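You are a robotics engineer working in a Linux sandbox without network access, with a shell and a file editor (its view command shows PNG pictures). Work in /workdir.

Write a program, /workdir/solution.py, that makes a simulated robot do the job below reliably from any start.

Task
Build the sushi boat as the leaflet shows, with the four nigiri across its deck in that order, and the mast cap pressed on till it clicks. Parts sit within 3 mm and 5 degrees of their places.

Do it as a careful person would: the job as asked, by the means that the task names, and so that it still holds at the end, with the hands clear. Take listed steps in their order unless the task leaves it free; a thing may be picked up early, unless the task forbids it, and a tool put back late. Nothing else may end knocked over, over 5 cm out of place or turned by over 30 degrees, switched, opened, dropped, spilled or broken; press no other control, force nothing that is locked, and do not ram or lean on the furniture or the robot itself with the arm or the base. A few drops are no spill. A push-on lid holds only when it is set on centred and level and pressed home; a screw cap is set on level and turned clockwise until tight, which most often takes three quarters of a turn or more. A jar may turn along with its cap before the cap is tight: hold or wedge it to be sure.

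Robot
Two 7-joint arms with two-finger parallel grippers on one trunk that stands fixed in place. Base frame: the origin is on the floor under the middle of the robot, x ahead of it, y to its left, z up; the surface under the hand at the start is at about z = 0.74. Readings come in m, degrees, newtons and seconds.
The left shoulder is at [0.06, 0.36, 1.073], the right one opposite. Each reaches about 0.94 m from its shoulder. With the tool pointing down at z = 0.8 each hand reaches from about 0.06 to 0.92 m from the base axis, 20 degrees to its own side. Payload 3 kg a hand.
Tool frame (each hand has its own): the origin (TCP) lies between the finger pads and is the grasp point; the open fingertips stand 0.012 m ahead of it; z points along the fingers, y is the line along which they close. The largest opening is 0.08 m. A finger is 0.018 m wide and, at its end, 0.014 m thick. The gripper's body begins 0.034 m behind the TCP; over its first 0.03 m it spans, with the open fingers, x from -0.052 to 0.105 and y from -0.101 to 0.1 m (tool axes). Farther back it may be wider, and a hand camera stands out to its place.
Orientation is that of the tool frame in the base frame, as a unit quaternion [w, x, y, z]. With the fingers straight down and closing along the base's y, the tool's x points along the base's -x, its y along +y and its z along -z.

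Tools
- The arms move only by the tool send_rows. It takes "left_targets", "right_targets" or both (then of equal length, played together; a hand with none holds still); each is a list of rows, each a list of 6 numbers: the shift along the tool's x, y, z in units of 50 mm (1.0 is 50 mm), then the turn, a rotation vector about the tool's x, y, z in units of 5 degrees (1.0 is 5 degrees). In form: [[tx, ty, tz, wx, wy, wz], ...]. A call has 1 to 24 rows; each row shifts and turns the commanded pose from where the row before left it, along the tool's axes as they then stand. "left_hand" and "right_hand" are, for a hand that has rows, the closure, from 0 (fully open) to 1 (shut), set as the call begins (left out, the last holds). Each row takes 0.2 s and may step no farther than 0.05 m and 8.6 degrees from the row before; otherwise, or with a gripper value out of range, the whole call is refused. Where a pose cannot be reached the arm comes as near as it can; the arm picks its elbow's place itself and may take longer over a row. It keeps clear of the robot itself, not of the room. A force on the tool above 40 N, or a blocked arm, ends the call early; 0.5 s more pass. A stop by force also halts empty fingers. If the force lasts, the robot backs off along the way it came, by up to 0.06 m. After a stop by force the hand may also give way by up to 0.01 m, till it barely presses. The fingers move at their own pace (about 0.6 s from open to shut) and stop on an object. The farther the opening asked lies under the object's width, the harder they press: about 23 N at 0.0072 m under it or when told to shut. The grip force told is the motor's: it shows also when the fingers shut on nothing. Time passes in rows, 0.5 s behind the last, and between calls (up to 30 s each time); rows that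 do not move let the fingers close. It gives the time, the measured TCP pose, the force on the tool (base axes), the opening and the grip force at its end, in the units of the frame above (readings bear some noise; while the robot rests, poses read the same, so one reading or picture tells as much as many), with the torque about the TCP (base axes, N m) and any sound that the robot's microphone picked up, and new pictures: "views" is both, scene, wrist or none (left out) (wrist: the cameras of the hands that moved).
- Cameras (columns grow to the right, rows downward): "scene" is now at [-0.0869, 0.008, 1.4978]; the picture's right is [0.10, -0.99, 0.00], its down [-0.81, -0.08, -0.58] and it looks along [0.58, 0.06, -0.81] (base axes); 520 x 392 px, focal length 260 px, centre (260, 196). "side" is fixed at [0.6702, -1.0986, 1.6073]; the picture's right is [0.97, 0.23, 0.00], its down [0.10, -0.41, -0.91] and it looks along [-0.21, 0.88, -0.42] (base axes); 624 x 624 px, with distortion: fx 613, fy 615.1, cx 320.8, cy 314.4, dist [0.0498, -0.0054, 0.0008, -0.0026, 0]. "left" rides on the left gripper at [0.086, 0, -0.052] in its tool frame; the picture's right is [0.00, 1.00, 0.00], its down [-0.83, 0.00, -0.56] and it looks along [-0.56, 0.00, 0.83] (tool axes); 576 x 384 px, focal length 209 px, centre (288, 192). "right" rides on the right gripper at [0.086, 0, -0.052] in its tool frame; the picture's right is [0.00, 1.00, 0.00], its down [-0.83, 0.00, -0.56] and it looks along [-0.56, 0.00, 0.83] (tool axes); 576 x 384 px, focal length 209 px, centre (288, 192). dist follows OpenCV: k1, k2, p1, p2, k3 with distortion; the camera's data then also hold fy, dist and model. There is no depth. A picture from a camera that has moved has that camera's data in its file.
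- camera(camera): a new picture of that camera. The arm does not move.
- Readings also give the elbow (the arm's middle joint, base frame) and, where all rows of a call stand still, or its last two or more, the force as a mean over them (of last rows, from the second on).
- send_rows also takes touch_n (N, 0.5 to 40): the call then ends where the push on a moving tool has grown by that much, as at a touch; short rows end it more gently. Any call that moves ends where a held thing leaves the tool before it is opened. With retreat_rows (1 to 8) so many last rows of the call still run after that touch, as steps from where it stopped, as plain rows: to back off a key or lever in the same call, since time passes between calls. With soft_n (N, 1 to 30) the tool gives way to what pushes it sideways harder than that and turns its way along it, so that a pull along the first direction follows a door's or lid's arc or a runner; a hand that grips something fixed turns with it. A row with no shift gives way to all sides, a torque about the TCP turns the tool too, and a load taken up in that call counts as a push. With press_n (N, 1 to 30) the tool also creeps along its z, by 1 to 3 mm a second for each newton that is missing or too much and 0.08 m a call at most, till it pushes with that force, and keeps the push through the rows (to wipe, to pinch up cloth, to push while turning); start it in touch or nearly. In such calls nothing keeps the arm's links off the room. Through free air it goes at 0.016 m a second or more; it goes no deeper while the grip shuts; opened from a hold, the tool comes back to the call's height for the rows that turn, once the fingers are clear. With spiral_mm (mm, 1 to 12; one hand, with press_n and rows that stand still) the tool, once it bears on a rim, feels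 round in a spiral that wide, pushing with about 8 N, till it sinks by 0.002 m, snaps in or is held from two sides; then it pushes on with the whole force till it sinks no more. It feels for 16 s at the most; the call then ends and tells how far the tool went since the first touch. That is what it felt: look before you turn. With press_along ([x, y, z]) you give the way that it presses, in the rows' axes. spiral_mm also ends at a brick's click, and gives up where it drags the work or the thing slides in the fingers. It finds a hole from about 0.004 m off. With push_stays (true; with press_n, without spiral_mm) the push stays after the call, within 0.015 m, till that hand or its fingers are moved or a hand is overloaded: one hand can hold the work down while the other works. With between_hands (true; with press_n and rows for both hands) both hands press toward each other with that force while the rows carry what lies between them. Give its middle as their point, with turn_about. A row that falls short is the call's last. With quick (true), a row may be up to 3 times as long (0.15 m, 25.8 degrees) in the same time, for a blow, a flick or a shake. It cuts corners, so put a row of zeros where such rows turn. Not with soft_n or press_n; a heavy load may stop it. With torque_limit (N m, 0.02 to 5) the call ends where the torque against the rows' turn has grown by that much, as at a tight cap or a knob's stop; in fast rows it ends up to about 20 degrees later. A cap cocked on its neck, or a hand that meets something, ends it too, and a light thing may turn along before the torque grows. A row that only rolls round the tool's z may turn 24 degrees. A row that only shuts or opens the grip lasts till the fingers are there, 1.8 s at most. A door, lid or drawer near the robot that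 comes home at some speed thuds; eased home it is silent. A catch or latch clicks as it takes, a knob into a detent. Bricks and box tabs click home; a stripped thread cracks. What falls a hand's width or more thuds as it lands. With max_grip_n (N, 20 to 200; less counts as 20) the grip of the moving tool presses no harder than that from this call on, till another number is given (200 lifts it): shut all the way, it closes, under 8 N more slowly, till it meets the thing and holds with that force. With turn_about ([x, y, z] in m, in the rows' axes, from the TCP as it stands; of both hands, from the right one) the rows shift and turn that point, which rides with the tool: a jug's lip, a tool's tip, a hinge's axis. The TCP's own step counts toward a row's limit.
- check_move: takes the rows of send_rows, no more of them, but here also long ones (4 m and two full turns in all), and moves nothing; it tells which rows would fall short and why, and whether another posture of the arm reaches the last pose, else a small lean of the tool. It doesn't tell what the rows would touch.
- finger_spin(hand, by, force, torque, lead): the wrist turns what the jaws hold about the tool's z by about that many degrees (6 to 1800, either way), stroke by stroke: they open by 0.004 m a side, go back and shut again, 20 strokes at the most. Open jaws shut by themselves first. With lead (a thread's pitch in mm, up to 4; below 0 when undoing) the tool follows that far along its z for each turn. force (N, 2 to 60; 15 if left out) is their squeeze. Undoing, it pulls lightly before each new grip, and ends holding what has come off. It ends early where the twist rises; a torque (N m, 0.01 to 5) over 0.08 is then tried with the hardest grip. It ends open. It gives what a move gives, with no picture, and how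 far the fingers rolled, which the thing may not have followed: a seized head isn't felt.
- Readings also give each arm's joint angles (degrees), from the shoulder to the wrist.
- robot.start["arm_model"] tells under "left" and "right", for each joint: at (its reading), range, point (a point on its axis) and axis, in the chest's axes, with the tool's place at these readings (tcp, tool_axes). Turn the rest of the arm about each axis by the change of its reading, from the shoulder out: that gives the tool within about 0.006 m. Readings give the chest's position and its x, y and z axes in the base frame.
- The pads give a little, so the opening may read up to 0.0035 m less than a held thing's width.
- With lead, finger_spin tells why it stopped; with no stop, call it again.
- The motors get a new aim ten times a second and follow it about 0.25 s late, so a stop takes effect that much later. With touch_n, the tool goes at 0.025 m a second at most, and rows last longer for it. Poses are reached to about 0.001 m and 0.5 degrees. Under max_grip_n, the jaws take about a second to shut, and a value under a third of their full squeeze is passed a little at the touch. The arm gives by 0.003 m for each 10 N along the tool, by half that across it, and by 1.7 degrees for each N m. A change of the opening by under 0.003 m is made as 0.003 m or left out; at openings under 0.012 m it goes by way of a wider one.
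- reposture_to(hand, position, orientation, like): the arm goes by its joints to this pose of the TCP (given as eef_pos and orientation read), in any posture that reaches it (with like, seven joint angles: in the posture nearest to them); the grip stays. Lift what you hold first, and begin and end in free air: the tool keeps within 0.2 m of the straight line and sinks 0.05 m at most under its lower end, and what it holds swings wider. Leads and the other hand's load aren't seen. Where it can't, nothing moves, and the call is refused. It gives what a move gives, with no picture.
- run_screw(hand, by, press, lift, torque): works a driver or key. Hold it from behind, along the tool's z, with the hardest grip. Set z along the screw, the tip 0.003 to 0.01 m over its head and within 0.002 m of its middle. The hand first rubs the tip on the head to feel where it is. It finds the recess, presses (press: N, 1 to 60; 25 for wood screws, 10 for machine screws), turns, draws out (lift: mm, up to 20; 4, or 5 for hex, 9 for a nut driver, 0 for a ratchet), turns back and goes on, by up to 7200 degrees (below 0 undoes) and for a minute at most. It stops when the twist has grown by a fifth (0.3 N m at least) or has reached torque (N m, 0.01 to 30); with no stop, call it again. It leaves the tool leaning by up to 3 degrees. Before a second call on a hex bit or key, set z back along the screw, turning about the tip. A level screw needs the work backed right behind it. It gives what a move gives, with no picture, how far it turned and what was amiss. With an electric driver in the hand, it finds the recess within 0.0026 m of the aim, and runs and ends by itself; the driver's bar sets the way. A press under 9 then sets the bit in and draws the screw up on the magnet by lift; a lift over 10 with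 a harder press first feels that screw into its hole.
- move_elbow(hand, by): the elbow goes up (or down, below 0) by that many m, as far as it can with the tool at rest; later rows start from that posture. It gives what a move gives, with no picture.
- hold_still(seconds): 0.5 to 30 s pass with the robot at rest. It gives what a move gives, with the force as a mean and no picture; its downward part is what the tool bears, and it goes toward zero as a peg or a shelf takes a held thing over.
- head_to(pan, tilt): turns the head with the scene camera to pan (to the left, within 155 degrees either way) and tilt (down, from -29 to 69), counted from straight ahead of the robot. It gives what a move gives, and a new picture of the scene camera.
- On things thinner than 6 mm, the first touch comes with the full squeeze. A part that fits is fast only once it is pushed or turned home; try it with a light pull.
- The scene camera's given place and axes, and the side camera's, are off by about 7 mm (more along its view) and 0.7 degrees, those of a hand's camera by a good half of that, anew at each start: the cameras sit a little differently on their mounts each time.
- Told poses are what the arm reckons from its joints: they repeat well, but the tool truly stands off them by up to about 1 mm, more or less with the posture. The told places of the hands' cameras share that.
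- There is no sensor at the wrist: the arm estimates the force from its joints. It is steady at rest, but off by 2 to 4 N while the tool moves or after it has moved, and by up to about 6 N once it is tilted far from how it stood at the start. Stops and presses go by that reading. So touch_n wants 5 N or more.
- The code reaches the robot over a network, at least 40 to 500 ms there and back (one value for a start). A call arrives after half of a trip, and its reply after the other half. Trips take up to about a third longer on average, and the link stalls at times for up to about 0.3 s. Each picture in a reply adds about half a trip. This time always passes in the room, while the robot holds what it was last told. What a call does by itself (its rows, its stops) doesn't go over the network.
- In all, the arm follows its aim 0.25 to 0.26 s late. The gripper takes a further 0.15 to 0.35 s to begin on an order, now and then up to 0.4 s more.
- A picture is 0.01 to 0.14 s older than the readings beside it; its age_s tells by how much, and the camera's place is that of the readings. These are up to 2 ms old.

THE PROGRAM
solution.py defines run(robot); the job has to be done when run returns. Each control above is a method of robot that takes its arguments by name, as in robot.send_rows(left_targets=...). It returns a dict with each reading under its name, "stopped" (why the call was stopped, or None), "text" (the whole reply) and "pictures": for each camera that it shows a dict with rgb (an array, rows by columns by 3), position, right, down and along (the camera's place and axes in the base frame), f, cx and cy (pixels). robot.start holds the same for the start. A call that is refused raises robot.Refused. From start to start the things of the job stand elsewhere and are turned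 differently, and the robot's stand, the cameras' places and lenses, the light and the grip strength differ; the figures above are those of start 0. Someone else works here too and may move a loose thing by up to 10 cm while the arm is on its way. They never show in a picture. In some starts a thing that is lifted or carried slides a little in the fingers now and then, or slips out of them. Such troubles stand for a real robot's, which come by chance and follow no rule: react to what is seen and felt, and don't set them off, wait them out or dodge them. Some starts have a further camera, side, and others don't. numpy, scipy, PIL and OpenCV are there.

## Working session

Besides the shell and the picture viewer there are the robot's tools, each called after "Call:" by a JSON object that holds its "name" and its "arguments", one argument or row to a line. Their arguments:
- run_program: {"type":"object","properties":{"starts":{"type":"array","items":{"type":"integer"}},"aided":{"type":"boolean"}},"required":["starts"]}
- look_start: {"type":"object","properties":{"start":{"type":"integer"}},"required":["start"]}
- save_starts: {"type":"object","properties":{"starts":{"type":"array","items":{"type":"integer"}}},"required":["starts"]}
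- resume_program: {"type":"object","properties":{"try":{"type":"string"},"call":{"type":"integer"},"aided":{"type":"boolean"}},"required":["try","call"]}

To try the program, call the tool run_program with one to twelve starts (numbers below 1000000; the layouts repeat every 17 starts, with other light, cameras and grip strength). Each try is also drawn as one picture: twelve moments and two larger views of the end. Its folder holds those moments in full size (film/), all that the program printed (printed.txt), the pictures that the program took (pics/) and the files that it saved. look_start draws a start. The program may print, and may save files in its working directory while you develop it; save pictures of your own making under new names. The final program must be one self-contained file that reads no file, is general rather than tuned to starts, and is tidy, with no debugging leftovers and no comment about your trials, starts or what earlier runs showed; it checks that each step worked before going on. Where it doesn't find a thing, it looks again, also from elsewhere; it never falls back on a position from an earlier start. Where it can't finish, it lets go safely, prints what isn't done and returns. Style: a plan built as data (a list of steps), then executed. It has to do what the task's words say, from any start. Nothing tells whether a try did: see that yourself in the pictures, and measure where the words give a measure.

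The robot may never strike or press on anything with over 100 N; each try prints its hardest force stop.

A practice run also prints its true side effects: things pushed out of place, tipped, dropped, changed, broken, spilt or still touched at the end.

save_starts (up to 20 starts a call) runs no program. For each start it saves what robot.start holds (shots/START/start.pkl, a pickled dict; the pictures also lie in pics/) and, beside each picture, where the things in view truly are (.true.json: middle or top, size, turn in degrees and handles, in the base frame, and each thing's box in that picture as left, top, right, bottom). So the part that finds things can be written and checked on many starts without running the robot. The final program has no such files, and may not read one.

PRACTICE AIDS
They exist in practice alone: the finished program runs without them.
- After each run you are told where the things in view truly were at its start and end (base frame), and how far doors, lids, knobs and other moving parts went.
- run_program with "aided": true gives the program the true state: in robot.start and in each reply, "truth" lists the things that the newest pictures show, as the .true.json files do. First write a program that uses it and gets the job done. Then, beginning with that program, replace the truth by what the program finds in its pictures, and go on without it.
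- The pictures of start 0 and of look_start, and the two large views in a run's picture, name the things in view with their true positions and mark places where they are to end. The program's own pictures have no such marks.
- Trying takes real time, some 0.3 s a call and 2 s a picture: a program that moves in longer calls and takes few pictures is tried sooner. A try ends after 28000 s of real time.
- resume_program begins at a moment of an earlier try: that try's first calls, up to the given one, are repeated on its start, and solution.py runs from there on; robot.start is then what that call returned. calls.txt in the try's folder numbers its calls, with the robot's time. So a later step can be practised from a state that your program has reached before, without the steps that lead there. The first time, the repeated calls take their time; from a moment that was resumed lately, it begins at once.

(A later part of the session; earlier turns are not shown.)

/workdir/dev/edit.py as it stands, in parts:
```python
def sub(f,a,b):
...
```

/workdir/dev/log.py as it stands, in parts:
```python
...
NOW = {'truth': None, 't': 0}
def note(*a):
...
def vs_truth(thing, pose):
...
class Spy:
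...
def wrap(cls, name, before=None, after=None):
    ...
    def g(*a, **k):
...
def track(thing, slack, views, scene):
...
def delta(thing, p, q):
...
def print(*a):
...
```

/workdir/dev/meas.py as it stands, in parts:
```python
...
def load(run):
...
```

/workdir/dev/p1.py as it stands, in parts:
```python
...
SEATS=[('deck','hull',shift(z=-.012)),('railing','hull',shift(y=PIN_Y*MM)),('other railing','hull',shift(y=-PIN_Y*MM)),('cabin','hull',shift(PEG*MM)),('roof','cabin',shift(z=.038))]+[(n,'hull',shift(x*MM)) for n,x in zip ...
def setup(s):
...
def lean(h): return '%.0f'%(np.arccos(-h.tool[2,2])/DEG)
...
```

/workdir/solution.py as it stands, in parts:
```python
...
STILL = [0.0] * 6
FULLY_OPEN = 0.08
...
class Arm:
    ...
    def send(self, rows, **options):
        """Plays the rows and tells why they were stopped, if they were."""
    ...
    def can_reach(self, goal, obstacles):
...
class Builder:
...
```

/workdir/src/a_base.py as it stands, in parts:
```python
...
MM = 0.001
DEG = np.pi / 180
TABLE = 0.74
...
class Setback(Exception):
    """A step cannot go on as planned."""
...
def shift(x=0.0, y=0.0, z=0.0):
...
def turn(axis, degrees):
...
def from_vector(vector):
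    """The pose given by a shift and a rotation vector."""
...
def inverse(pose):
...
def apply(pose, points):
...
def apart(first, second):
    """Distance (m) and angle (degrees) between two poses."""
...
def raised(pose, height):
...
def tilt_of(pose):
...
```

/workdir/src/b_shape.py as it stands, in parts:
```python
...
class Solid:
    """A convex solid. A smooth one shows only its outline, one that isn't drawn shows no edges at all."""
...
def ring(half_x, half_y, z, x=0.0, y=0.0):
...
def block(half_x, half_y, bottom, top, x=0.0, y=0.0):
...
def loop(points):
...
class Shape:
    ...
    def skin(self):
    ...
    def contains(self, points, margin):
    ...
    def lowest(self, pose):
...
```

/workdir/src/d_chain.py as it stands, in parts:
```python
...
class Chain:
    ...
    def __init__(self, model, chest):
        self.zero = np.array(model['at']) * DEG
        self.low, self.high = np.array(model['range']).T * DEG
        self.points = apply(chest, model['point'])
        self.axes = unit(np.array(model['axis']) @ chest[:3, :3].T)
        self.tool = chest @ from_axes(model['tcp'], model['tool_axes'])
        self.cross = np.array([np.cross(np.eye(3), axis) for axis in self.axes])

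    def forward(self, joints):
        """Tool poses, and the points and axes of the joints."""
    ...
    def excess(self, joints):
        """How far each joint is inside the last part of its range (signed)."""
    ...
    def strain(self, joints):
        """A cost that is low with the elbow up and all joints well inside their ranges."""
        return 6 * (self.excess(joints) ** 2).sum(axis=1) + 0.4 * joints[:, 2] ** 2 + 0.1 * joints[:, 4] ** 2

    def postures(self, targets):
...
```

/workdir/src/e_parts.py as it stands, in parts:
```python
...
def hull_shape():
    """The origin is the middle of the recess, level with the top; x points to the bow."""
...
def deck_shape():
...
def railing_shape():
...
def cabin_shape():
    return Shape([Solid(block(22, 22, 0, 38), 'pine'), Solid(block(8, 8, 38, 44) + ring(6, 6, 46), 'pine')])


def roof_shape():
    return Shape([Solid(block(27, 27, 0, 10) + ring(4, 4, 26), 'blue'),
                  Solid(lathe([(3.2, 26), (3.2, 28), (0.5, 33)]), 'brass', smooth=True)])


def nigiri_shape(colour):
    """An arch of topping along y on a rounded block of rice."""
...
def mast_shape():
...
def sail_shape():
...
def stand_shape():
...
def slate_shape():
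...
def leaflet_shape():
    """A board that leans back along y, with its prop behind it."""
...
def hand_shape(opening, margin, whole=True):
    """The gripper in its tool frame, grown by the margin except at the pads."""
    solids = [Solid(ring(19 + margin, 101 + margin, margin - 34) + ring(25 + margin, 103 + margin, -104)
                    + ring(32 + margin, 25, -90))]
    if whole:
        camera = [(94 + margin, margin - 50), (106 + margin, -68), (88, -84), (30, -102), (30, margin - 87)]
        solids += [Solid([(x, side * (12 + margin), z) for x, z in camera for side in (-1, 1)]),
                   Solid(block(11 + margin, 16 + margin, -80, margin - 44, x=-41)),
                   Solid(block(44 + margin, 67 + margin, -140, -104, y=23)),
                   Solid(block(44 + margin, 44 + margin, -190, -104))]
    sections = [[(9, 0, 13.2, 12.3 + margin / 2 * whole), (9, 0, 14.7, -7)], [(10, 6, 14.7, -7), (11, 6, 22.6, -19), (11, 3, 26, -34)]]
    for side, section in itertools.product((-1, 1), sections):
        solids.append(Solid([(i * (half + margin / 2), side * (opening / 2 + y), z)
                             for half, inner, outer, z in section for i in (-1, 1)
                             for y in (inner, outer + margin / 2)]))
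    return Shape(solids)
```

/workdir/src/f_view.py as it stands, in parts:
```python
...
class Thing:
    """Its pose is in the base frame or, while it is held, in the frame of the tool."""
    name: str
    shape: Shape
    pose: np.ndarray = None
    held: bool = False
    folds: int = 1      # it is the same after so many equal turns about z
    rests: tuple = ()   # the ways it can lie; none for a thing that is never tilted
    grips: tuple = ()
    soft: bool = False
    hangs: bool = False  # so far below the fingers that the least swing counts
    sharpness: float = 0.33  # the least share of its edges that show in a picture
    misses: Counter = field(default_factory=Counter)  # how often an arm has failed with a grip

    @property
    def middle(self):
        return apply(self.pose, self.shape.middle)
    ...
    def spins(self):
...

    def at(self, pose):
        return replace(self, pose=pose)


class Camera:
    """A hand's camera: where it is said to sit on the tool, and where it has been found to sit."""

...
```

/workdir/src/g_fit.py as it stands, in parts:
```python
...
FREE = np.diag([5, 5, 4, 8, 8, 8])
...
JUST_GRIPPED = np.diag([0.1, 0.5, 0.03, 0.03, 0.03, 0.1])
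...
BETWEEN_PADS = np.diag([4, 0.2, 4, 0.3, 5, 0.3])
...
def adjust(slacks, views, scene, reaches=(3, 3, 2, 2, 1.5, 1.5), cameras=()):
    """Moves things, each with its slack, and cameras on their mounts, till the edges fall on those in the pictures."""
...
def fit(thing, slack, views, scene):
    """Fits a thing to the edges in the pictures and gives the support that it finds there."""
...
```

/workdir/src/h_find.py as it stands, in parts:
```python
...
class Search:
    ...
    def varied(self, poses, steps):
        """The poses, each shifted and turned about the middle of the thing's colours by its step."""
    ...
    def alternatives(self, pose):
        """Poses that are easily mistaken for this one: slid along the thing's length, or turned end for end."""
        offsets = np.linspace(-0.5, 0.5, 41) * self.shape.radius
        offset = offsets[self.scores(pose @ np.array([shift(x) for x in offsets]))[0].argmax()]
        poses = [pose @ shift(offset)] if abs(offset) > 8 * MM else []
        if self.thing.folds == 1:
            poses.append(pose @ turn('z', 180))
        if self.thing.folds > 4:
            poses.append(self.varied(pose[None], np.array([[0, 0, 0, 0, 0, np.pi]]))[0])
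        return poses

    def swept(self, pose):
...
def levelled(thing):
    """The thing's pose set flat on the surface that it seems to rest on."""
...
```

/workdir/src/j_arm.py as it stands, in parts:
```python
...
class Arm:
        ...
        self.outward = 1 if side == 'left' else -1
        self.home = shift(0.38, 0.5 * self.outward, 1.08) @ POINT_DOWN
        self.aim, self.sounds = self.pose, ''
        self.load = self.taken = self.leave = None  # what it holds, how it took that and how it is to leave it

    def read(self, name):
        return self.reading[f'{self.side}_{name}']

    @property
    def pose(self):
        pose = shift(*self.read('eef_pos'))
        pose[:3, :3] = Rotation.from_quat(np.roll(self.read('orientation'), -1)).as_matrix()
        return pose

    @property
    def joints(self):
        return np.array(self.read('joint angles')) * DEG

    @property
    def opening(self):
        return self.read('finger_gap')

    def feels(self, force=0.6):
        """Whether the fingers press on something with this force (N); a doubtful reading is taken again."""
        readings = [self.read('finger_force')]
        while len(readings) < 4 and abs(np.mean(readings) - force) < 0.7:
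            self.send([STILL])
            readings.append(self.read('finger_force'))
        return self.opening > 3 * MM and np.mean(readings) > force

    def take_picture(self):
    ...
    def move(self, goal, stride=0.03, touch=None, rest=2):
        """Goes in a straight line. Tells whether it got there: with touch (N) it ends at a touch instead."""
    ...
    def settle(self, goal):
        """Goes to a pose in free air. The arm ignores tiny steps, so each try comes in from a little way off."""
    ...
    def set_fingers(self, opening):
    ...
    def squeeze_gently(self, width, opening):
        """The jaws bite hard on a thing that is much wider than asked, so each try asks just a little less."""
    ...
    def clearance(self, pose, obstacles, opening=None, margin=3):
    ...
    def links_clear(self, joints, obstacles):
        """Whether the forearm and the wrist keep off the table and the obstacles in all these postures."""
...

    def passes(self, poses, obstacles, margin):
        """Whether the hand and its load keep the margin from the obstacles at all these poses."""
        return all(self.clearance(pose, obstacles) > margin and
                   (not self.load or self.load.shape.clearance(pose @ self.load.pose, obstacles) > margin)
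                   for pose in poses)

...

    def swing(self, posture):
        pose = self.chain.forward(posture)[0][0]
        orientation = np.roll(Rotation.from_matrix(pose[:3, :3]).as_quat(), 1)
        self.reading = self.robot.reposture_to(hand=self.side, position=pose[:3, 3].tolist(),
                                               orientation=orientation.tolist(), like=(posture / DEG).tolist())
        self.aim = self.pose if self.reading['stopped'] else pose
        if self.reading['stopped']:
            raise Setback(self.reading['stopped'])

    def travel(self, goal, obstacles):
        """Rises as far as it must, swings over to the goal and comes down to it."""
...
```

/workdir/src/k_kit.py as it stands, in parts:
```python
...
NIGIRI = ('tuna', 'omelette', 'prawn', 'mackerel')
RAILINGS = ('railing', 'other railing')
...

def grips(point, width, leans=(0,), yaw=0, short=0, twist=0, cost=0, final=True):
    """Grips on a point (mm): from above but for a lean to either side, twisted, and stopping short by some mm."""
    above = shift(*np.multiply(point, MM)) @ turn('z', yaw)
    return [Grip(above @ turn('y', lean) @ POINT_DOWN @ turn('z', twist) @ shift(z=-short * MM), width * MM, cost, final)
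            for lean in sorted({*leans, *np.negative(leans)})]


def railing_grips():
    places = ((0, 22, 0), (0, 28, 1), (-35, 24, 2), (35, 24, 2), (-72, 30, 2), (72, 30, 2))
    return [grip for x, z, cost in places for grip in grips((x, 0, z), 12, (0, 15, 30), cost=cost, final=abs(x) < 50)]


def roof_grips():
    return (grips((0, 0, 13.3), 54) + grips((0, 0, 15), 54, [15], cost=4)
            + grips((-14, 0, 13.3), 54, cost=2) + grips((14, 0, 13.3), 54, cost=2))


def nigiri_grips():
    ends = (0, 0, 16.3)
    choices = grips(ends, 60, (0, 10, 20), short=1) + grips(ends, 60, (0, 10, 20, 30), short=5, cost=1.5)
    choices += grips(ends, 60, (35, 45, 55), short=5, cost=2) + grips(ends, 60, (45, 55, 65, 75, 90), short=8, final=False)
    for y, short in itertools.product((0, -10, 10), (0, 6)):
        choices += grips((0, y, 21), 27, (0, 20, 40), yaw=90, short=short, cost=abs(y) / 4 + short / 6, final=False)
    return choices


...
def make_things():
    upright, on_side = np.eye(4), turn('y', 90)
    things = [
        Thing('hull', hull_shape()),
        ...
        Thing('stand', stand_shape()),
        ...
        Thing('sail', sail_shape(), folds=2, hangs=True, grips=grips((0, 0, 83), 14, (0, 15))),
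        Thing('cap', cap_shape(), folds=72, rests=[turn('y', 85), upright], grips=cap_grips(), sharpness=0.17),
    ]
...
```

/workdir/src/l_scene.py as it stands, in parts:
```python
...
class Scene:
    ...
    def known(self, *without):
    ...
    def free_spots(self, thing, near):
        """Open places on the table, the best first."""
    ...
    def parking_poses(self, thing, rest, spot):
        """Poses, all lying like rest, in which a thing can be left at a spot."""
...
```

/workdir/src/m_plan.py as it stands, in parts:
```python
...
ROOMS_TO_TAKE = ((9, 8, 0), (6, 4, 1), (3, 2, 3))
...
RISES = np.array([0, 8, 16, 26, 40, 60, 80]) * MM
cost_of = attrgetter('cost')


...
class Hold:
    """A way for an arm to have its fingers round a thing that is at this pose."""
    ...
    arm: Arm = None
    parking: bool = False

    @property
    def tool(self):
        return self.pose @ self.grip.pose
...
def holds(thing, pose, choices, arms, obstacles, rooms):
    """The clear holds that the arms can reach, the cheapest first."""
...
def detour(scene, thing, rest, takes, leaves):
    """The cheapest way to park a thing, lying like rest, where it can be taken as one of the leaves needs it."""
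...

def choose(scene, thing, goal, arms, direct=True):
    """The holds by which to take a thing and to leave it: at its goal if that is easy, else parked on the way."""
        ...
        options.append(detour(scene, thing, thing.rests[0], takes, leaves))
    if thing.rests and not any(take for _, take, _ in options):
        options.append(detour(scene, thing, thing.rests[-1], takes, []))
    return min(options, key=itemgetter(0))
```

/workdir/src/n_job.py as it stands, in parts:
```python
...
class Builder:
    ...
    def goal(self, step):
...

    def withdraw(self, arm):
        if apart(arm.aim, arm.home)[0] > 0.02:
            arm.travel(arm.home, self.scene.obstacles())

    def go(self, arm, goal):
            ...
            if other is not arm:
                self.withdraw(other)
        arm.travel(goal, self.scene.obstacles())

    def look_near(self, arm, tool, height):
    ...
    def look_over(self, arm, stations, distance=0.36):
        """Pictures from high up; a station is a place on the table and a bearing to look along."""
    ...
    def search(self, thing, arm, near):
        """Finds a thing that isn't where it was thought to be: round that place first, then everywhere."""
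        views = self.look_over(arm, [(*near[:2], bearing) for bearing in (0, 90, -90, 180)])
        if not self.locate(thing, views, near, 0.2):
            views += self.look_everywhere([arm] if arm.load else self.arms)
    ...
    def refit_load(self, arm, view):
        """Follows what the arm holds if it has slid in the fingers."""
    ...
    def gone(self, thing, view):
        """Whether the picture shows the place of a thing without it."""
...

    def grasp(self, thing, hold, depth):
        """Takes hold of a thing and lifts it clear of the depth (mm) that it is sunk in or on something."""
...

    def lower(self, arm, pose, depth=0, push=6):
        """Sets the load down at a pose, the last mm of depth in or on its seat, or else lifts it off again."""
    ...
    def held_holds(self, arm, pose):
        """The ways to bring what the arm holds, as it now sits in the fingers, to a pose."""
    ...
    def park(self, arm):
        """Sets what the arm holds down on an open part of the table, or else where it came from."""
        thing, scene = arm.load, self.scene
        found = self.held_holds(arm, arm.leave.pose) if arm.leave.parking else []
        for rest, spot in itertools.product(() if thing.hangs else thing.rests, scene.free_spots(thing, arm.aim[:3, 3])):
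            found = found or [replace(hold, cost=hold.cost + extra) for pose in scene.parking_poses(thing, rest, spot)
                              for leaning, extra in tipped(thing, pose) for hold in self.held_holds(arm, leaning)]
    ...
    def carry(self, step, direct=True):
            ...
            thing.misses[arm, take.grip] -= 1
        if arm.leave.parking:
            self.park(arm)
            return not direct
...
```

```bash
cd /workdir && cp -r src keep/src_030 && cat > /tmp/e1.py <<'EOF'
exec(open('dev/edit.py').read())
sub('src/j_arm.py','''    def swing(self, posture):
        pose = self.chain.forward(posture)[0][0]
        orientation = np.roll(Rotation.from_matrix(pose[:3, :3]).as_quat(), 1)
        self.reading = self.robot.reposture_to(hand=self.side, position=pose[:3, 3].tolist(),
                                               orientation=orientation.tolist(), like=(posture / DEG).tolist())
''','''    def swing(self, posture, splits=2):
        """Goes to a posture by the joints; a swing that is refused is tried in halves."""
        pose = self.chain.forward(posture)[0][0]
        orientation = np.roll(Rotation.from_matrix(pose[:3, :3]).as_quat(), 1)
        try:
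            self.reading = self.robot.reposture_to(hand=self.side, position=pose[:3, 3].tolist(),
                                                   orientation=orientation.tolist(), like=(posture / DEG).tolist())
        except self.robot.Refused:
            if not splits:
                self.chain.shunned.append(posture)
                raise
            self.swing((self.joints + posture) / 2, splits - 1)
            return self.swing(posture, splits - 1)
''')
sub('src/d_chain.py','''for axis in self.axes])
''','''for axis in self.axes])
        self.shunned = []  # postures that the robot has refused
''')
sub('src/d_chain.py','''        return 6 * (self.excess(joints) ** 2).sum(axis=1) + 0.4 * joints[:, 2] ** 2 + 0.1 * joints[:, 4] ** 2
''','''        shun = sum(np.exp(-((joints - posture) ** 2).sum(axis=1)) for posture in self.shunned)
        return 6 * (self.excess(joints) ** 2).sum(axis=1) + 0.4 * joints[:, 2] ** 2 + 0.1 * joints[:, 4] ** 2 + shun
''')

# ---- things that fall
sub('src/f_view.py','''    rests: tuple = ()   # the ways it can lie; none for a thing that is never tilted
''','''    rests: tuple = ()   # the ways it can lie, the proper one first; none for a thing that is never tilted
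    falls: tuple = ()   # further ways in which it can lie after a fall
''')
sub('src/f_view.py','''    def at(self, pose):
        return replace(self, pose=pose)
''','''    def at(self, pose):
        return replace(self, pose=pose)

    def allow_falls(self):
        self.rests, self.falls = [*self.rests[:1], *self.falls, *self.rests[1:]], ()
''')
sub('src/n_job.py','''        views = self.look_over(arm, [(*near[:2], bearing) for bearing in (0, 90, -90, 180)])
''','''        thing.allow_falls()
        views = self.look_over(arm, [(*near[:2], bearing) for bearing in (0, 90, -90, 180)])
''')
sub('src/h_find.py','''        if self.thing.folds > 4:
            poses.append(self.varied(pose[None], np.array([[0, 0, 0, 0, 0, np.pi]]))[0])
        return poses
''','''        if tilt_of(pose) > 60:
            poses += [self.varied(pose[None], np.array([[0, 0, 0, 0, 0, k * np.pi / 2]]))[0] for k in (1, 2, 3)]
        return poses
''')
sub('src/h_find.py','slid along the thing\'s length, or turned end for end','slid along the thing\'s length, or turned round')
sub('src/e_parts.py','''    return Shape([Solid(block(22, 22, 0, 38), 'pine'), Solid(block(8, 8, 38, 44) + ring(6, 6, 46), 'pine')])''',
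'''    return Shape([Solid(block(22, 22, 0, 38), 'pine'), Solid(block(8, 8, 38, 44) + ring(6, 6, 46), 'pine')],
                 loop(ring(10.4, 10.4, 0)))''')
sub('src/e_parts.py','''(0.5, 33)]), 'brass', smooth=True)])''','''(0.5, 33)]), 'brass', smooth=True)], loop(ring(8.4, 8.4, 0)))''')
sub('src/e_parts.py','''                             for y in (inner, outer + margin / 2)]))
    return Shape(solids)''','''                             for y in (inner, outer + margin / 2)]))
    return Shape(solids, spacing=6)''')

sub('src/k_kit.py','''def grips(point, width, leans=(0,), yaw=0, short=0, twist=0, cost=0, final=True):
    """Grips on a point (mm): from above but for a lean to either side, twisted, and stopping short by some mm."""
    above = shift(*np.multiply(point, MM)) @ turn('z', yaw)
''','''def grips(point, width, leans=(0,), roll=0, yaw=0, short=0, twist=0, cost=0, final=True):
    """Grips on a point (mm): from above but for a roll and a lean to either side, and stopping short by some mm."""
    above = shift(*np.multiply(point, MM)) @ turn('x', roll) @ turn('z', yaw)
''')
sub('src/k_kit.py','''    return [grip for x, z, cost in places for grip in grips((x, 0, z), 12, (0, 15, 30), cost=cost, final=abs(x) < 50)]
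''','''    choices = [grip for x, z, cost in places for grip in grips((x, 0, z), 12, (0, 15, 30), cost=cost, final=abs(x) < 50)]
    for x, yaw in itertools.product((-70, -35, 35, 70), (0, 180)):
        choices += grips((x, 0, 12.5), 25, roll=90, yaw=yaw, short=7.5, cost=abs(x) / 35, final=False)
    return choices


def cabin_grips():
    return (grips((0, 0, 27), 44, (0, 15, 30)) + grips((0, 0, 25), 44, [45], short=7, cost=3)
            + grips((0, 0, 21), 44, (60, 90, 115, 135, 160, 180), short=7, cost=3, final=False))
''')
sub('src/k_kit.py','''            + grips((-14, 0, 13.3), 54, cost=2) + grips((14, 0, 13.3), 54, cost=2))
''','''            + grips((-14, 0, 13.3), 54, cost=2) + grips((14, 0, 13.3), 54, cost=2)
            + grips((0, 0, 5), 54, (130, 150, 180), cost=2, final=False))


def sail_grips():
    """Lying flat, the sail is too wide for the fingers except at the tips of its spars."""
    choices = grips((0, 0, 83), 14, (0, 15))
    for x, z, yaw in itertools.product((-52.8, -52, 52, 52.8), (4.15, 81.85), (0, 180)):
        choices += grips((x, 0, z), 8.3, roll=90, yaw=yaw, short=6.5, cost=abs(x) - 50, final=False)
    return choices
''')
sub('src/k_kit.py','''grips(ends, 60, (45, 55, 65, 75, 90), short=8, final=False)
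''','''grips(ends, 60, (45, 55, 65, 75, 90), short=8, final=False)
    choices += grips(ends, 60, (125, 135, 145), short=8, cost=2, final=False)
''')
between('src/k_kit.py','''    upright, on_side = np.eye(4), turn('y', 90)
''','''        Thing('cap',''','''    upright, on_side, on_face, upside_down = np.eye(4), turn('y', 90), turn('x', 90), turn('y', 180)
    things = [
        Thing('hull', hull_shape()),
        Thing('leaflet', leaflet_shape()),
        Thing('slate', slate_shape(), folds=2),
        Thing('stand', stand_shape()),
        Thing('deck', deck_shape(), folds=2, rests=[upright],
              grips=grips((100.3, 0, 26), 7.8, yaw=90) + grips((100.3, 0, 26), 7.8, yaw=-90)),
        *(Thing(name, railing_shape(), folds=2, rests=[upright], falls=[on_face], grips=railing_grips())
          for name in RAILINGS),
        Thing('cabin', cabin_shape(), folds=4, rests=[upright], falls=[upside_down, turn('y', 153.4), on_side],
              grips=cabin_grips()),
        Thing('roof', roof_shape(), folds=4, rests=[upright], falls=[turn('y', 139)], grips=roof_grips()),
        *(Thing(name, nigiri_shape(name), folds=2, rests=[upright, on_side], falls=[upside_down], soft=True,
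                grips=nigiri_grips()) for name in NIGIRI),
        Thing('mast', mast_shape(), folds=4, rests=[turn('y', 88)], hangs=True, sharpness=0.3,
              grips=grips((0, 0, 158), 8, (0, 15)) + grips((0, 0, 110), 8, (60, 75, 90), short=4.5, cost=7)),
        Thing('sail', sail_shape(), folds=2, falls=[upright, on_face], hangs=True, grips=sail_grips()),
''')

sub('src/m_plan.py','''    parking: bool = False

''','''    parking: bool = False
    onward: 'Hold' = None  # by which the other arm takes the thing over

''')
sub('src/m_plan.py','''cost_of = attrgetter('cost')
''','''MEETING_PLACE = (0.52, 0, 1.06)
cost_of = attrgetter('cost')
''')
sub('src/m_plan.py','''def choose(scene''','''def hands_clear(first, second):
    """Whether two hands can each come to their hold and leave it while the other is at its own."""
    hand, other = (hand_shape(round(hold.opening / MM), 0) for hold in (first, second))
    ways = (shift(z=one) @ inverse(first.tool) @ second.tool @ shift(z=-two)
            for one, two in ((0, 0), (0, 0.03), (0, 0.06), (0.03, 0), (0.06, 0)))
    return not any(hand.contains(apply(way, other.skin.points), 10 * MM).any() for way in ways)


def meetings(first, second):
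    """Poses in which to hold a thing out so that the hands of these two holds come from their own sides."""
    between = (first.tool + second.tool)[:3, 3] / 2
    across = Rotation.align_vectors([(0, first.arm.outward, 0)], [(second.tool - first.tool)[:3, 2]])[0]
    facing = from_vector(np.r_[0, 0, 0, across.as_rotvec()]) @ shift(*-between)
    return np.array([shift(*MEETING_PLACE) @ turn('y', angle) @ facing for angle in range(0, 360, 30)])


def relay(scene, thing, takes, arms):
    """The cheapest way to take a thing and pass it to the other hand, which grips it from its top."""
    obstacles, options = scene.obstacles(thing), []
    from_top = [grip for grip in thing.grips if grip.final and grip.pose[2, 2] < -0.99]
    for take, grip, spin in itertools.product(takes[:6], from_top, thing.spins[::len(thing.spins) // 8 + 1]):
        giving = replace(take, pose=np.eye(4), cost=0)
        taking = Hold(grip, spin, grip.width + 0.018, grip.cost, next(arm for arm in arms if arm is not take.arm))
        if hands_clear(giving, taking):
            poses = meetings(giving, taking)
            strain = sum(hold.arm.strains(poses @ hold.tool, obstacles) for hold in (giving, taking))
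            options.append((take.cost + grip.cost + strain.min(), take,
                            replace(giving, pose=poses[strain.argmin()], onward=taking)))
    return min((option for option in options if np.isfinite(option[0])), key=itemgetter(0), default=(np.inf, None, None))


def choose(scene''')
sub('src/m_plan.py','''    if thing.rests and not any(take for _, take, _ in options):
        options.append(detour(scene, thing, thing.rests[-1], takes, []))
    return''','''    if tilt_of(thing.pose) > 60 and not any(take for _, take, _ in options) and not thing.soft:
        options.append(relay(scene, thing, takes, arms))
    if thing.rests and not any(take for _, take, _ in options):
        options.append(detour(scene, thing, thing.rests[-1], takes, []))
    return''')
sub('src/j_arm.py','''    def passes(self, poses''','''    def strains(self, tools, obstacles):
        """The strain of having the tool at each of these poses; inf where it can't be there."""
        postures, strains = self.chain.postures(tools)
        free = [self.links_clear(posture, obstacles) and self.clearance(tool, obstacles) > 0.02
                for tool, posture in zip(tools, postures)]
        return np.where(free, strains, np.inf)

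    def body(self):
        """Points on the hand and on what it holds."""
        clouds = [hand_shape(round(self.opening / MM), 0).skin.points]
        clouds += [apply(self.load.pose, self.load.shape.skin.points)] if self.load else []
        return apply(self.pose, np.vstack(clouds))

    def passes(self, poses''')
EOF
python /tmp/e1.py && cat dev/edit.py && python - <<'EOF'
import numpy as np
# roof upside down: rests on the knob and an eave
for tip in ((0.5,33),(3.2,28)):
    print(180-np.degrees(np.arctan2(tip[1]-10,27-tip[0])))
EOF
```

```text
def sub(f,a,b):
    f='/workdir/src/'+f if '/' not in f else f
    s=open(f).read(); assert s.count(a)==1,(f,a,s.count(a)); open(f,'w').write(s.replace(a,b))
def between(f,a,b,new):
    """replace from the start of a up to (not including) b"""
    f='/workdir/src/'+f if '/' not in f else f
    s=open(f).read(); assert s.count(a)==1,(f,a,s.count(a)); i=s.index(a); j=s.index(b,i+1) if b else len(s); open(f,'w').write(s[:i]+new+s[j:])
139.0444855741811
142.89969161426524
```

```bash
cd /workdir && export OMP_NUM_THREADS=1 OPENBLAS_NUM_THREADS=1 && cat > /tmp/e2.py <<'EOF'
exec(open('dev/edit.py').read())
sub('m_plan.py','''MEETING_PLACE = (0.52, 0, 1.06)
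''','''MEETING_PLACES = ((0.52, 0, 0.96), (0.52, 0, 1.1))
''')
sub('m_plan.py','''    return np.array([shift(*MEETING_PLACE) @ turn('y', angle) @ facing for angle in range(0, 360, 30)])
''','''    return np.array([shift(*place) @ turn('y', angle) @ facing for place in MEETING_PLACES for angle in range(0, 360, 30)])
''')
between('m_plan.py','''    for take, grip, spin in itertools.product(takes[:6]''','''def choose(''','''    pairs = sorted(itertools.product(takes[:12], from_top), key=lambda pair: pair[0].cost + pair[1].cost)
    for (take, grip), spin in itertools.product(pairs, thing.spins[::thing.folds // 8 + 1]):
        giving = replace(take, pose=np.eye(4))
        taking = Hold(grip, spin, grip.width + 0.018, grip.cost, next(arm for arm in arms if arm is not take.arm))
        if len(options) < 6 and hands_clear(giving, taking):
            poses = meetings(giving, taking)
            strains = sum(hold.arm.strains(poses @ hold.tool, obstacles) for hold in (giving, taking))
            strains += 10 * (poses[:, 2, 3] - TABLE) + thing.misses[taking.arm, grip]
            if np.isfinite(strains.min()):
                options.append((take.cost + grip.cost + strains.min(), take,
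                                replace(giving, pose=poses[strains.argmin()], onward=taking)))
    return min(options, key=itemgetter(0), default=(np.inf, None, None))


''')
sub('n_job.py','''    def withdraw(self, arm):
        if apart(arm.aim, arm.home)[0] > 0.02:
            arm.travel(arm.home, self.scene.obstacles())
''','''    def travel(self, arm, goal):
        others = [other.body() for other in self.arms if other is not arm and not other.at_home]
        arm.travel(goal, np.vstack([self.scene.obstacles(), *others]))

    def withdraw(self, arm):
        if not arm.at_home:
            self.travel(arm, arm.home)
''')
sub('n_job.py','''                self.withdraw(other)
        arm.travel(goal, self.scene.obstacles())
''','''                self.withdraw(other)
        self.travel(arm, goal)
''')
sub('j_arm.py','''    def feels(self''','''    @property
    def at_home(self):
        return apart(self.aim, self.home)[0] < 0.02

    def feels(self''')
between('n_job.py','''    def grasp(self''','''    def lower(self''','''    def close_on(self, thing, hold):
        """Brings the open fingers the last of the way to a hold, and shuts them."""
        arm, width = hold.arm, hold.grip.width
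        if not arm.move(hold.tool, 0.004, touch=6) and apart(arm.pose, hold.tool)[0] > 2 * MM:
            raise Setback(f'a finger met something at the {thing.name}')
        if thing.soft:
            arm.squeeze_gently(width, hold.opening)
        else:
            arm.set_fingers(0)
        if not (arm.feels() and 0.5 * width < arm.opening < width + 5 * MM):
            arm.set_fingers(hold.opening)
            raise Setback(f'missed the {thing.name}')
        arm.load, arm.taken, thing.held = thing, hold, True
        thing.pose = shift(*(inverse(arm.pose) @ hold.tool)[:3, 3] * [1, 0, 1]) @ inverse(hold.grip.pose)

    def grasp(self, thing, hold, depth):
        """Takes hold of a thing and lifts it clear of the depth (mm) that it is sunk in or on something."""
        arm = hold.arm
        arm.set_fingers(hold.opening)
        top = apply(thing.pose, thing.shape.corners)[:, 2].max()
        arm.settle(raised(hold.tool, np.clip(top + 0.017 - hold.tool[2, 3], 0.02, 0.04)))
        if self.gone(thing, arm.take_picture()):
            raise Setback(f'the {thing.name} is no longer there')
        self.close_on(thing, hold)
        adjust({thing: JUST_GRIPPED}, [arm.take_picture()], self.scene.known())
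        arm.move(raised(arm.aim, (depth + 25) * MM), 0.005)
        self.refit_load(arm, arm.take_picture())

    def hand_over(self, giver):
        """Holds the load out, and has the other hand take it."""
        thing, hold, views = giver.load, giver.leave.onward, []
        taker, stand_off = hold.arm, shift(z=-0.09)
        self.go(giver, giver.leave.pose @ inverse(thing.pose))
        self.refit_load(giver, giver.take_picture())
        offered = replace(thing, pose=giver.pose @ thing.pose @ hold.pose, held=False)
        taker.set_fingers(hold.opening)
        self.travel(taker, offered.pose @ hold.grip.pose @ stand_off)
        try:
            for distance in (0.06, 0.03):
                taker.move(offered.pose @ hold.grip.pose @ shift(z=-distance))
                views.append(taker.take_picture())
            track(offered, FREE, views, self.scene.known(thing))
            self.close_on(thing, replace(hold, pose=offered.pose))
            giver.load = None
            taker.taken = taker.leave = replace(hold, pose=giver.taken.pose, parking=not thing.hangs)
        finally:
            empty = hold if giver.load else giver.taken
            empty.arm.set_fingers(empty.opening)
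            empty.arm.move(empty.arm.aim @ stand_off, 0.01)
            self.withdraw(empty.arm)
        fit(thing, BETWEEN_PADS, [taker.take_picture()], self.scene.known())

''')
sub('n_job.py','''        if arm.leave.parking:
            self.park(arm)''','''        if arm.leave.onward:
            self.hand_over(arm)
            return False
        if arm.leave.parking:
            self.park(arm)''')
sub('n_job.py','''        found = self.held_holds(arm, arm.leave.pose) if arm.leave.parking else []
        for rest, spot in itertools.product(() if thing.hangs else thing.rests, scene.free_spots(thing, arm.aim[:3, 3])):''',
'''        found = self.held_holds(arm, arm.leave.pose) if arm.leave.parking else []
        rests = () if thing.at(arm.taken.pose).stands else thing.rests
        for rest, spot in itertools.product(rests, scene.free_spots(thing, arm.aim[:3, 3])):''')
EOF
python /tmp/e2.py && cat > dev/p2.py <<'EOF'
exec(open('/workdir/dev/p1.py').read().split("if __name__")[0])
rng=np.random.default_rng(int(sys.argv[1]))
CASES=[('railing',turn('x',90)),('railing',turn('x',-90)),('cabin',turn('y',90)),('cabin',turn('y',180)),('cabin',turn('y',153.4)),('roof',turn('y',139)),('tuna',turn('y',180)),('sail',turn('x',90)),('mast',turn('y',88))]
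for s in map(int,sys.argv[1:]):
  out=f'{s:2d} '
  for name,rest in CASES:
    S,arms=setup(s); t0=time.time()
    for n,b,seat in SEATS:
        t=S[n]; goal=S[b].pose@seat
        if n!=name: t.pose=goal; continue
        t.allow_falls(); spots=S.free_spots(t,t.middle); out+=n[:4]+'%.0f:'%tilt_of(rest)
        ps=[p for sp in spots[:3] for p in S.parking_poses(t,turn('z',rng.uniform(0,45))@rest,sp)]; t.pose=ps[rng.integers(len(ps))]
        for k in range(4):
            c,a,l=choose(S,t,goal,arms)
            if not a: out+='NONE!'; break
            out+=f'{a.arm.side[0]}{c:.0f}({lean(a)},{lean(l)})'
            if l.onward: out+='H%.2f'%l.pose[2,3]; break
            if not l.parking: break
            t.pose=levelled(t.at(l.pose)); out+='>'
        out+=' %.0fs | '%(time.time()-t0); break
  print(out,flush=True)
EOF
(python dev/p2.py 0 1 2 > /tmp/a.txt 2>&1 & python dev/p2.py 3 4 5 > /tmp/b.txt 2>&1; wait); cat /tmp/a.txt /tmp/b.txt
```

```text
 0 rail90:r5(0,69)H0.92 3s | rail90:l5(0,69)H0.92 3s | cabi90:r10(0,0)>r10(0,0)>r10(0,0)>r10(0,0)> 12s | cabi180:l6(0,90)H0.96 5s | cabi153:r6(7,84)H0.96 4s | roof139:r5(11,86)H0.96 3s | tuna180:l16(35,43)>r10(25,53)>r0(0,0) 8s | sail90:r7(0,52)H1.06 2s | mast88:NONE! 0s | 
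Traceback (most recent call last):
  File "/workdir/dev/p2.py", line 12, in <module>
    ps=[p for sp in spots[:3] for p in S.parking_poses(t,turn('z',rng.uniform(0,45))@rest,sp)]; t.pose=ps[rng.integers(len(ps))]
                                                                                                          ~~~~~~~~~~~~^^^^^^^^^
  File "numpy/random/_generator.pyx", line 677, in numpy.random._generator.Generator.integers
  File "numpy/random/_bounded_integers.pyx", line 1334, in numpy.random._bounded_integers._rand_int64
ValueError: high <= 0
 3 rail90:l5(0,69)H0.92 3s | rail90:l5(0,69)H0.92 3s | cabi90:l10(0,0)>r10(0,0)>r10(0,0)>r10(0,0)> 15s | cabi180:l7(0,90)H1.10 5s | cabi153:l7(7,82)H1.10 5s | roof139:l5(11,79)H0.96 4s | tuna180:l16(35,43)>r12(25,53)>l1(10,10) 6s | sail90:l5(0,52)H0.92 2s | mast88:l18(2,90) 1s | 
Traceback (most recent call last):
  File "/workdir/dev/p2.py", line 12, in <module>
    ps=[p for sp in spots[:3] for p in S.parking_poses(t,turn('z',rng.uniform(0,45))@rest,sp)]; t.pose=ps[rng.integers(len(ps))]
                                                                                                          ~~~~~~~~~~~~^^^^^^^^^
  File "numpy/random/_generator.pyx", line 677, in numpy.random._generator.Generator.integers
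  File "numpy/random/_bounded_integers.pyx", line 1334, in numpy.random._bounded_integers._rand_int64
ValueError: high <= 0
```

```bash
cd /workdir && export OMP_NUM_THREADS=1 OPENBLAS_NUM_THREADS=1 && cat > /tmp/e2.py <<'EOF'
exec(open('dev/edit.py').read())
sub('k_kit.py','''    return (grips((0, 0, 27), 44, (0, 15, 30)) + grips((0, 0, 25), 44, [45], short=7, cost=3)
            + grips((0, 0, 21), 44, (60, 90, 115, 135, 160, 180), short=7, cost=3, final=False))
''','''    return (grips((0, 0, 27), 44, (0, 15, 30)) + grips((0, 0, 25), 44, (38, 52, 60), short=7, cost=3)
            + grips((0, 0, 21), 44, (75, 90, 128, 142, 160, 180), short=7, cost=3, final=False))
''')
sub('/workdir/dev/p2.py','''        ps=[p for sp in spots[:3] for p in S.parking_poses(t,turn('z',rng.uniform(0,45))@rest,sp)]; t.pose=ps[rng.integers(len(ps))]
''','''        ob=S.obstacles(t); m0=t.middle
        while True:
            f=rng.uniform(0,1); p=turn('z',rng.uniform(0,360))@rest; p=shift(*(m0*(1-f)+goal[:3,3]*f+rng.normal(size=3)*.05-apply(p,t.shape.middle)))@p; p=raised(p,TABLE-t.shape.lowest(p))
            if not t.shape.contains(apply(inverse(p),ob),0.008).any() and not any(o.shape.contains(apply(inverse(o.pose)@p,t.shape.corners),0).any() for o in S.known(t)): break
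        t.pose=p; gap=cKDTree(ob).query(apply(p,t.shape.skin.points))[0].min()/MM
''')
sub('/workdir/dev/p2.py','''out+='NONE!'; break''','''out+='NONE! x%.2f gap%.0f takes%d'%(t.middle[0],gap,len(holds(t,t.pose,t.grips,arms,ob,ROOMS_TO_TAKE))); break''')
EOF
python /tmp/e2.py; (python dev/p2.py 0 1 2 6 7 > /tmp/a.txt 2>&1 & python dev/p2.py 3 4 5 8 9 > /tmp/b.txt 2>&1; wait); cat /tmp/a.txt /tmp/b.txt | sed -E 's/ [0-9]s \|/ |/g'
```

```text
 0 rail90:l5(0,69)H0.92 | rail90:l5(0,69)H0.92 | cabi90:NONE! x0.50 gap30 takes0 | cabi180:l6(0,90)H0.96 | cabi153:l6(11,76)H0.95 | roof139:l5(11,86)H0.96 | tuna180:l18(35,33)>l10(45,33)>l0(0,0) | sail90:r7(0,45)H1.07 | mast88:l18(2,90) | 
 1 rail90:r5(0,69)H0.92 | rail90:r5(0,69)H0.92 | cabi90:l10(0,0)>l9(52,38) | cabi180:l6(0,90)H0.96 | cabi153:l6(11,78)H0.95 | roof139:NONE! x0.48 gap10 takes0 | tuna180:l16(35,43)>l11(25,53)>r0(0,0) | sail90:r6(0,52)H1.06 | mast88:l21(2,90) | 
 2 rail90:r5(0,69)H0.92 | rail90:NONE! x0.54 gap9 takes0 | cabi90:NONE! x0.59 gap12 takes0 | cabi180:l6(0,90)H0.96 | cabi153:l6(11,76)H0.95 | roof139:l5(11,79)H0.96 | tuna180:l16(35,43)>l10(25,53)>l0(0,0) | sail90:NONE! x0.71 gap13 takes0 | mast88:r18(2,90) | 
 6 rail90:r5(0,52)H0.96 | rail90:r5(0,69)H0.92 | cabi90:l9(52,76)H0.95 | cabi180:l6(0,90)H0.96 | cabi153:l6(11,76)H0.95 | roof139:l6(11,86)H0.96 | tuna180:l17(35,43)>r11(45,33)>r0(0,0) | sail90:r5(0,52)H0.92 | mast88:r18(2,90) | 
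 7 rail90:l5(0,69)H0.92 | rail90:l5(0,69)H0.92 | cabi90:l9(52,38) | cabi180:l6(0,90)H0.96 | cabi153:l6(11,78)H0.95 | roof139:l7(41,90)H0.96 | tuna180:l16(35,43)>l10(35,55)>l0(0,0) | sail90:r6(0,45)H1.07 | mast88:r18(2,90) | 
 3 rail90:NONE! x0.48 gap12 takes0 | rail90:NONE! x0.42 gap52 takes0 | cabi90:NONE! x0.63 gap11 takes0 | cabi180:l7(0,90)H1.10 | cabi153:l6(11,78)H0.95 | roof139:l5(11,79)H0.96 | tuna180:l16(35,43)>l13(25,43)>l1(10,10) | sail90:NONE! x0.49 gap10 takes0 | mast88:r18(2,90) | 
 4 rail90:l5(0,69)H0.92 | rail90:r5(0,69)H0.92 | cabi90:l10(30,60) | cabi180:l6(0,90)H0.96 | cabi153:l6(11,78)H0.95 | roof139:l8(11,79)H0.96 | tuna180:l16(35,43)>l10(25,53)>l0(0,0) | sail90:r5(0,52)H0.92 | mast88:NONE! x0.53 gap49 takes0 | 
 5 rail90:l5(0,69)H0.92 | rail90:r5(0,69)H0.92 | cabi90:l9(52,38) | cabi180:l6(0,90)H0.96 | cabi153:l6(11,76)H0.95 | roof139:l5(11,86)H0.96 | tuna180:l16(35,43)>l10(25,53)>l0(0,0) | sail90:r5(0,45)H0.93 | mast88:NONE! x0.53 gap19 takes0 | 
 8 rail90:r5(0,69)H0.92 | rail90:l5(0,69)H0.92 | cabi90:l12(52,38) | cabi180:l7(0,90)H1.10 | cabi153:NONE! x0.69 gap22 takes0 | roof139:l5(11,76)H0.96 | tuna180:NONE! x0.53 gap23 takes0 | sail90:r5(0,69)H0.92 | mast88:NONE! x0.48 gap41 takes0 | 
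 9 rail90:l7(0,69)H0.92 | rail90:l8(0,69)H0.92 | cabi90:l9(52,38) | cabi180:l6(0,90)H0.96 | cabi153:l6(11,78)H0.95 | roof139:l5(11,86)H0.96 | tuna180:l16(35,43)>l10(25,53)>l0(0,0) | sail90:r6(0,45)H1.07 | mast88:NONE! x0.58 gap9 takes0 | 
```

```bash
cd /workdir && cat > dev/drop.py <<'EOF'


# ---- practice drops (development only)
DROPS = {'railing': ('x', 45, 0.02), 'cabin': ('y', 85, 0.03), 'roof': ('y', 125, 0.05), 'tuna': ('y', 135, 0.03), 'mast': ('y', 25, 0.004), 'sail': ('x', 30, 0.004)}
_grasp = Builder.grasp
def _drop(b, thing, hold, depth):
    _grasp(b, thing, hold, depth)
    if thing.name not in DROPS:
        return
    axis, angle, height = DROPS.pop(thing.name); arm = hold.arm; obs = b.scene.obstacles()
    for spot in b.scene.free_spots(thing, arm.aim[:3, 3])[:3]:
        for h in (0, 0.02, 0.04, 0.06, 0.09):
            for yaw, sign in itertools.product(range(0, 360, 45), (1, -1)):
                p = turn('z', yaw) @ turn(axis, sign * angle); p = shift(*(np.r_[spot, 0] - apply(p, thing.shape.middle))) @ p
                p = raised(p, TABLE + height + h - thing.shape.lowest(p)); tool = p @ inverse(thing.pose)
                if arm.clearance(tool, obs, 0.08) > 0.01 and arm.can_reach(tool, obs):
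                    b.go(arm, tool); note('DEV DROP', thing.name, h); arm.set_fingers(FULLY_OPEN); arm.send([STILL] * 5)
                    raise Setback('practice drop of ' + thing.name)
    note('DEV no drop', thing.name)
Builder.grasp = _drop
EOF
cat >> dev/log.py <<'EOF'
wrap(Builder, 'hand_over', lambda b, g: note('HAND OVER', g.load.name, g.side, 'call', NOW.get('call')), lambda r, b, g: note('  handed', *[(a.load.name, delta(a.load, inverse(a.taken.grip.pose), a.load.pose), vs_truth(a.load, a.pose @ a.load.pose)) for a in b.arms if a.load]))
wrap(Builder, 'close_on', lambda b, t, h: t.held and note('  offered', vs_truth(t, h.pose)))
EOF
cat dev/build.sh; cat dev/log.py dev/drop.py > /tmp/ld.py; bash dev/build.sh /tmp/ld.py; cp solution.py keep/dev_034.py
```

```text
cd /workdir; cat src/*.py $1 > solution.py; python -c "import ast;ast.parse(open('solution.py').read())"; wc -l solution.py
2201 solution.py
```

Call:
{"name": "run_program", "arguments": {
  "starts": [1,3],
  "aided": true
}}

```text
start 1: the program ran to its end; ended at 2024 s after 1077 calls; force stops 0; side effects: none; picture: runs/034_start1/film.png
truly, at the start (base frame, m): boat hull middle [0.557, 0.006, 0.782], turned -89.0 degrees; bamboo deck middle [0.379, -0.004, 0.754], turned -87.0 degrees; boat cabin middle [0.543, 0.298, 0.763], turned -140.0 degrees; cabin roof middle [0.445, 0.477, 0.756], turned 3.0 degrees; boat railing middle [0.487, -0.403, 0.752], turned -176.0 degrees; boat railing middle [0.395, -0.258, 0.752], turned -84.0 degrees; boat mast middle [0.525, -0.335, 0.834], turned -90.0 degrees; boat sail middle [0.61, -0.297, 0.809], turned -90.0 degrees; tuna nigiri middle [0.513, 0.484, 0.753], turned -160.0 degrees; omelette nigiri middle [0.371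, 0.304, 0.765], turned 102.0 degrees; prawn nigiri middle [0.339, 0.441, 0.753], turned -103.0 degrees; mackerel nigiri middle [0.648, 0.378, 0.753], turned 49.0 degrees; mast cap middle [0.67, -0.373, 0.749], turned -160.0 degrees; sushi slate middle [0.413, 0.283, 0.746], turned -89.0 degrees; sushi boat leaflet middle [0.838, 0.042, 0.873], turned -91.0 degrees
truly, at the end (base frame, m): boat hull middle [0.558, 0.006, 0.782], turned -89.0 degrees; bamboo deck middle [0.557, 0.053, 0.794], turned 91.0 degrees; boat cabin middle [0.553, 0.2, 0.815], turned 91.0 degrees; cabin roof middle [0.553, 0.2, 0.846], turned -179.0 degrees; boat railing middle [0.495, 0.051, 0.804], turned 91.0 degrees; boat railing middle [0.618, 0.054, 0.804], turned 91.0 degrees; boat mast middle [0.56, -0.107, 0.87], turned -179.0 degrees; boat sail middle [0.56, -0.107, 0.903], turned -88.0 degrees; tuna nigiri middle [0.555, 0.122, 0.805], turned -89.0 degrees; omelette nigiri middle [0.556, 0.075, 0.805], turned 91.0 degrees; prawn nigiri middle [0.557, 0.029, 0.805], turned 92.0 degrees; mackerel nigiri middle [0.558, -0.017, 0.805], turned -89.0 degrees; mast cap middle [0.56, -0.107, 0.965], turned 62.0 degrees; sushi slate middle [0.413, 0.283, 0.746], turned -89.0 degrees
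241 Setback: practice drop of railing
276 moved: railing 38 at 275.5
593 Setback: practice drop of cabin
629 moved: cabin 240 at 629.0
893 Setback: practice drop of roof
934 moved: roof 187 at 934.2
1512 Setback: practice drop of mast
1546 moved: mast 168 at 1546.2
1743 Setback: practice drop of sail
1778 moved: sail 233 at 1777.5
cpu 196 s, 289 pictures

start 3: the program ran to its end; ended at 1805 s after 852 calls; force stops 1, the hardest at 40 N; side effects: none; picture: runs/034_start3/film.png
truly, at the start (base frame, m): boat hull middle [0.573, 0.102, 0.782], turned -87.0 degrees; bamboo deck middle [0.415, 0.094, 0.754], turned -93.0 degrees; boat cabin middle [0.535, 0.434, 0.763], turned 68.0 degrees; cabin roof middle [0.566, 0.584, 0.756], turned 101.0 degrees; boat railing middle [0.334, -0.179, 0.752], turned -95.0 degrees; boat railing middle [0.443, -0.124, 0.752], turned -102.0 degrees; boat mast middle [0.525, -0.235, 0.834], turned -90.0 degrees; boat sail middle [0.61, -0.197, 0.809], turned -90.0 degrees; tuna nigiri middle [0.416, 0.559, 0.753], turned -83.0 degrees; omelette nigiri middle [0.639, 0.437, 0.753], turned -18.0 degrees; prawn nigiri middle [0.376, 0.362, 0.765], turned -20.0 degrees; mackerel nigiri middle [0.64, 0.512, 0.753], turned 120.0 degrees; mast cap middle [0.705, -0.161, 0.749], turned 54.0 degrees; sushi slate middle [0.388, 0.406, 0.746], turned -94.0 degrees
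truly, at the end (base frame, m): boat hull middle [0.573, 0.102, 0.782], turned -87.0 degrees; bamboo deck middle [0.57, 0.148, 0.794], turned -86.0 degrees; boat cabin middle [0.561, 0.296, 0.815], turned -87.0 degrees; cabin roof middle [0.561, 0.296, 0.846], turned -176.0 degrees; boat railing middle [0.508, 0.145, 0.804], turned -87.0 degrees; boat railing middle [0.631, 0.152, 0.804], turned 93.0 degrees; boat mast middle [0.58, -0.011, 0.871], turned 4.0 degrees; boat sail middle [0.39, -0.138, 0.747], turned 180.0 degrees; tuna nigiri middle [0.565, 0.218, 0.805], turned -86.0 degrees; omelette nigiri middle [0.569, 0.172, 0.805], turned -86.0 degrees; prawn nigiri middle [0.571, 0.127, 0.805], turned -86.0 degrees; mackerel nigiri middle [0.574, 0.08, 0.805], turned 94.0 degrees; mast cap middle [0.705, -0.161, 0.749], turned 54.0 degrees; sushi slate middle [0.388, 0.406, 0.746], turned -94.0 degrees
242 Setback: practice drop of railing
279 moved: railing 181 at 278.6
600 Setback: practice drop of cabin
636 moved: cabin 24 at 635.6
909 Setback: stopped in row 3 (left hand): the force on the tool passed its limit at 40 N (the readings are from after the stop); the commanded pose is now the measured one
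1366 Setback: practice drop of mast
1493 Setback: cannot find the mast
1542 moved: mast 121 at 1541.9
1672 Setback: practice drop of sail
1709 moved: sail 244 at 1708.7
1747 Setback: found no free way
1751 Setback: found no free way
1755 Setback: found no free way
1758 Setback: found no free way
1762 Setback: found no free way
1766 Setback: found no free way
1769 Setback: found no free way
1773 Setback: found no free way
1776 Setback: found no free way
1776 Setback: found no free way
1776 Setback: found no free way
1776 Setback: found no free way
1776 Setback: found no free way
1776 Stopped: found no free way. Not done: build in sail, build in cap, press home cap
cpu 232 s, 243 pictures
```

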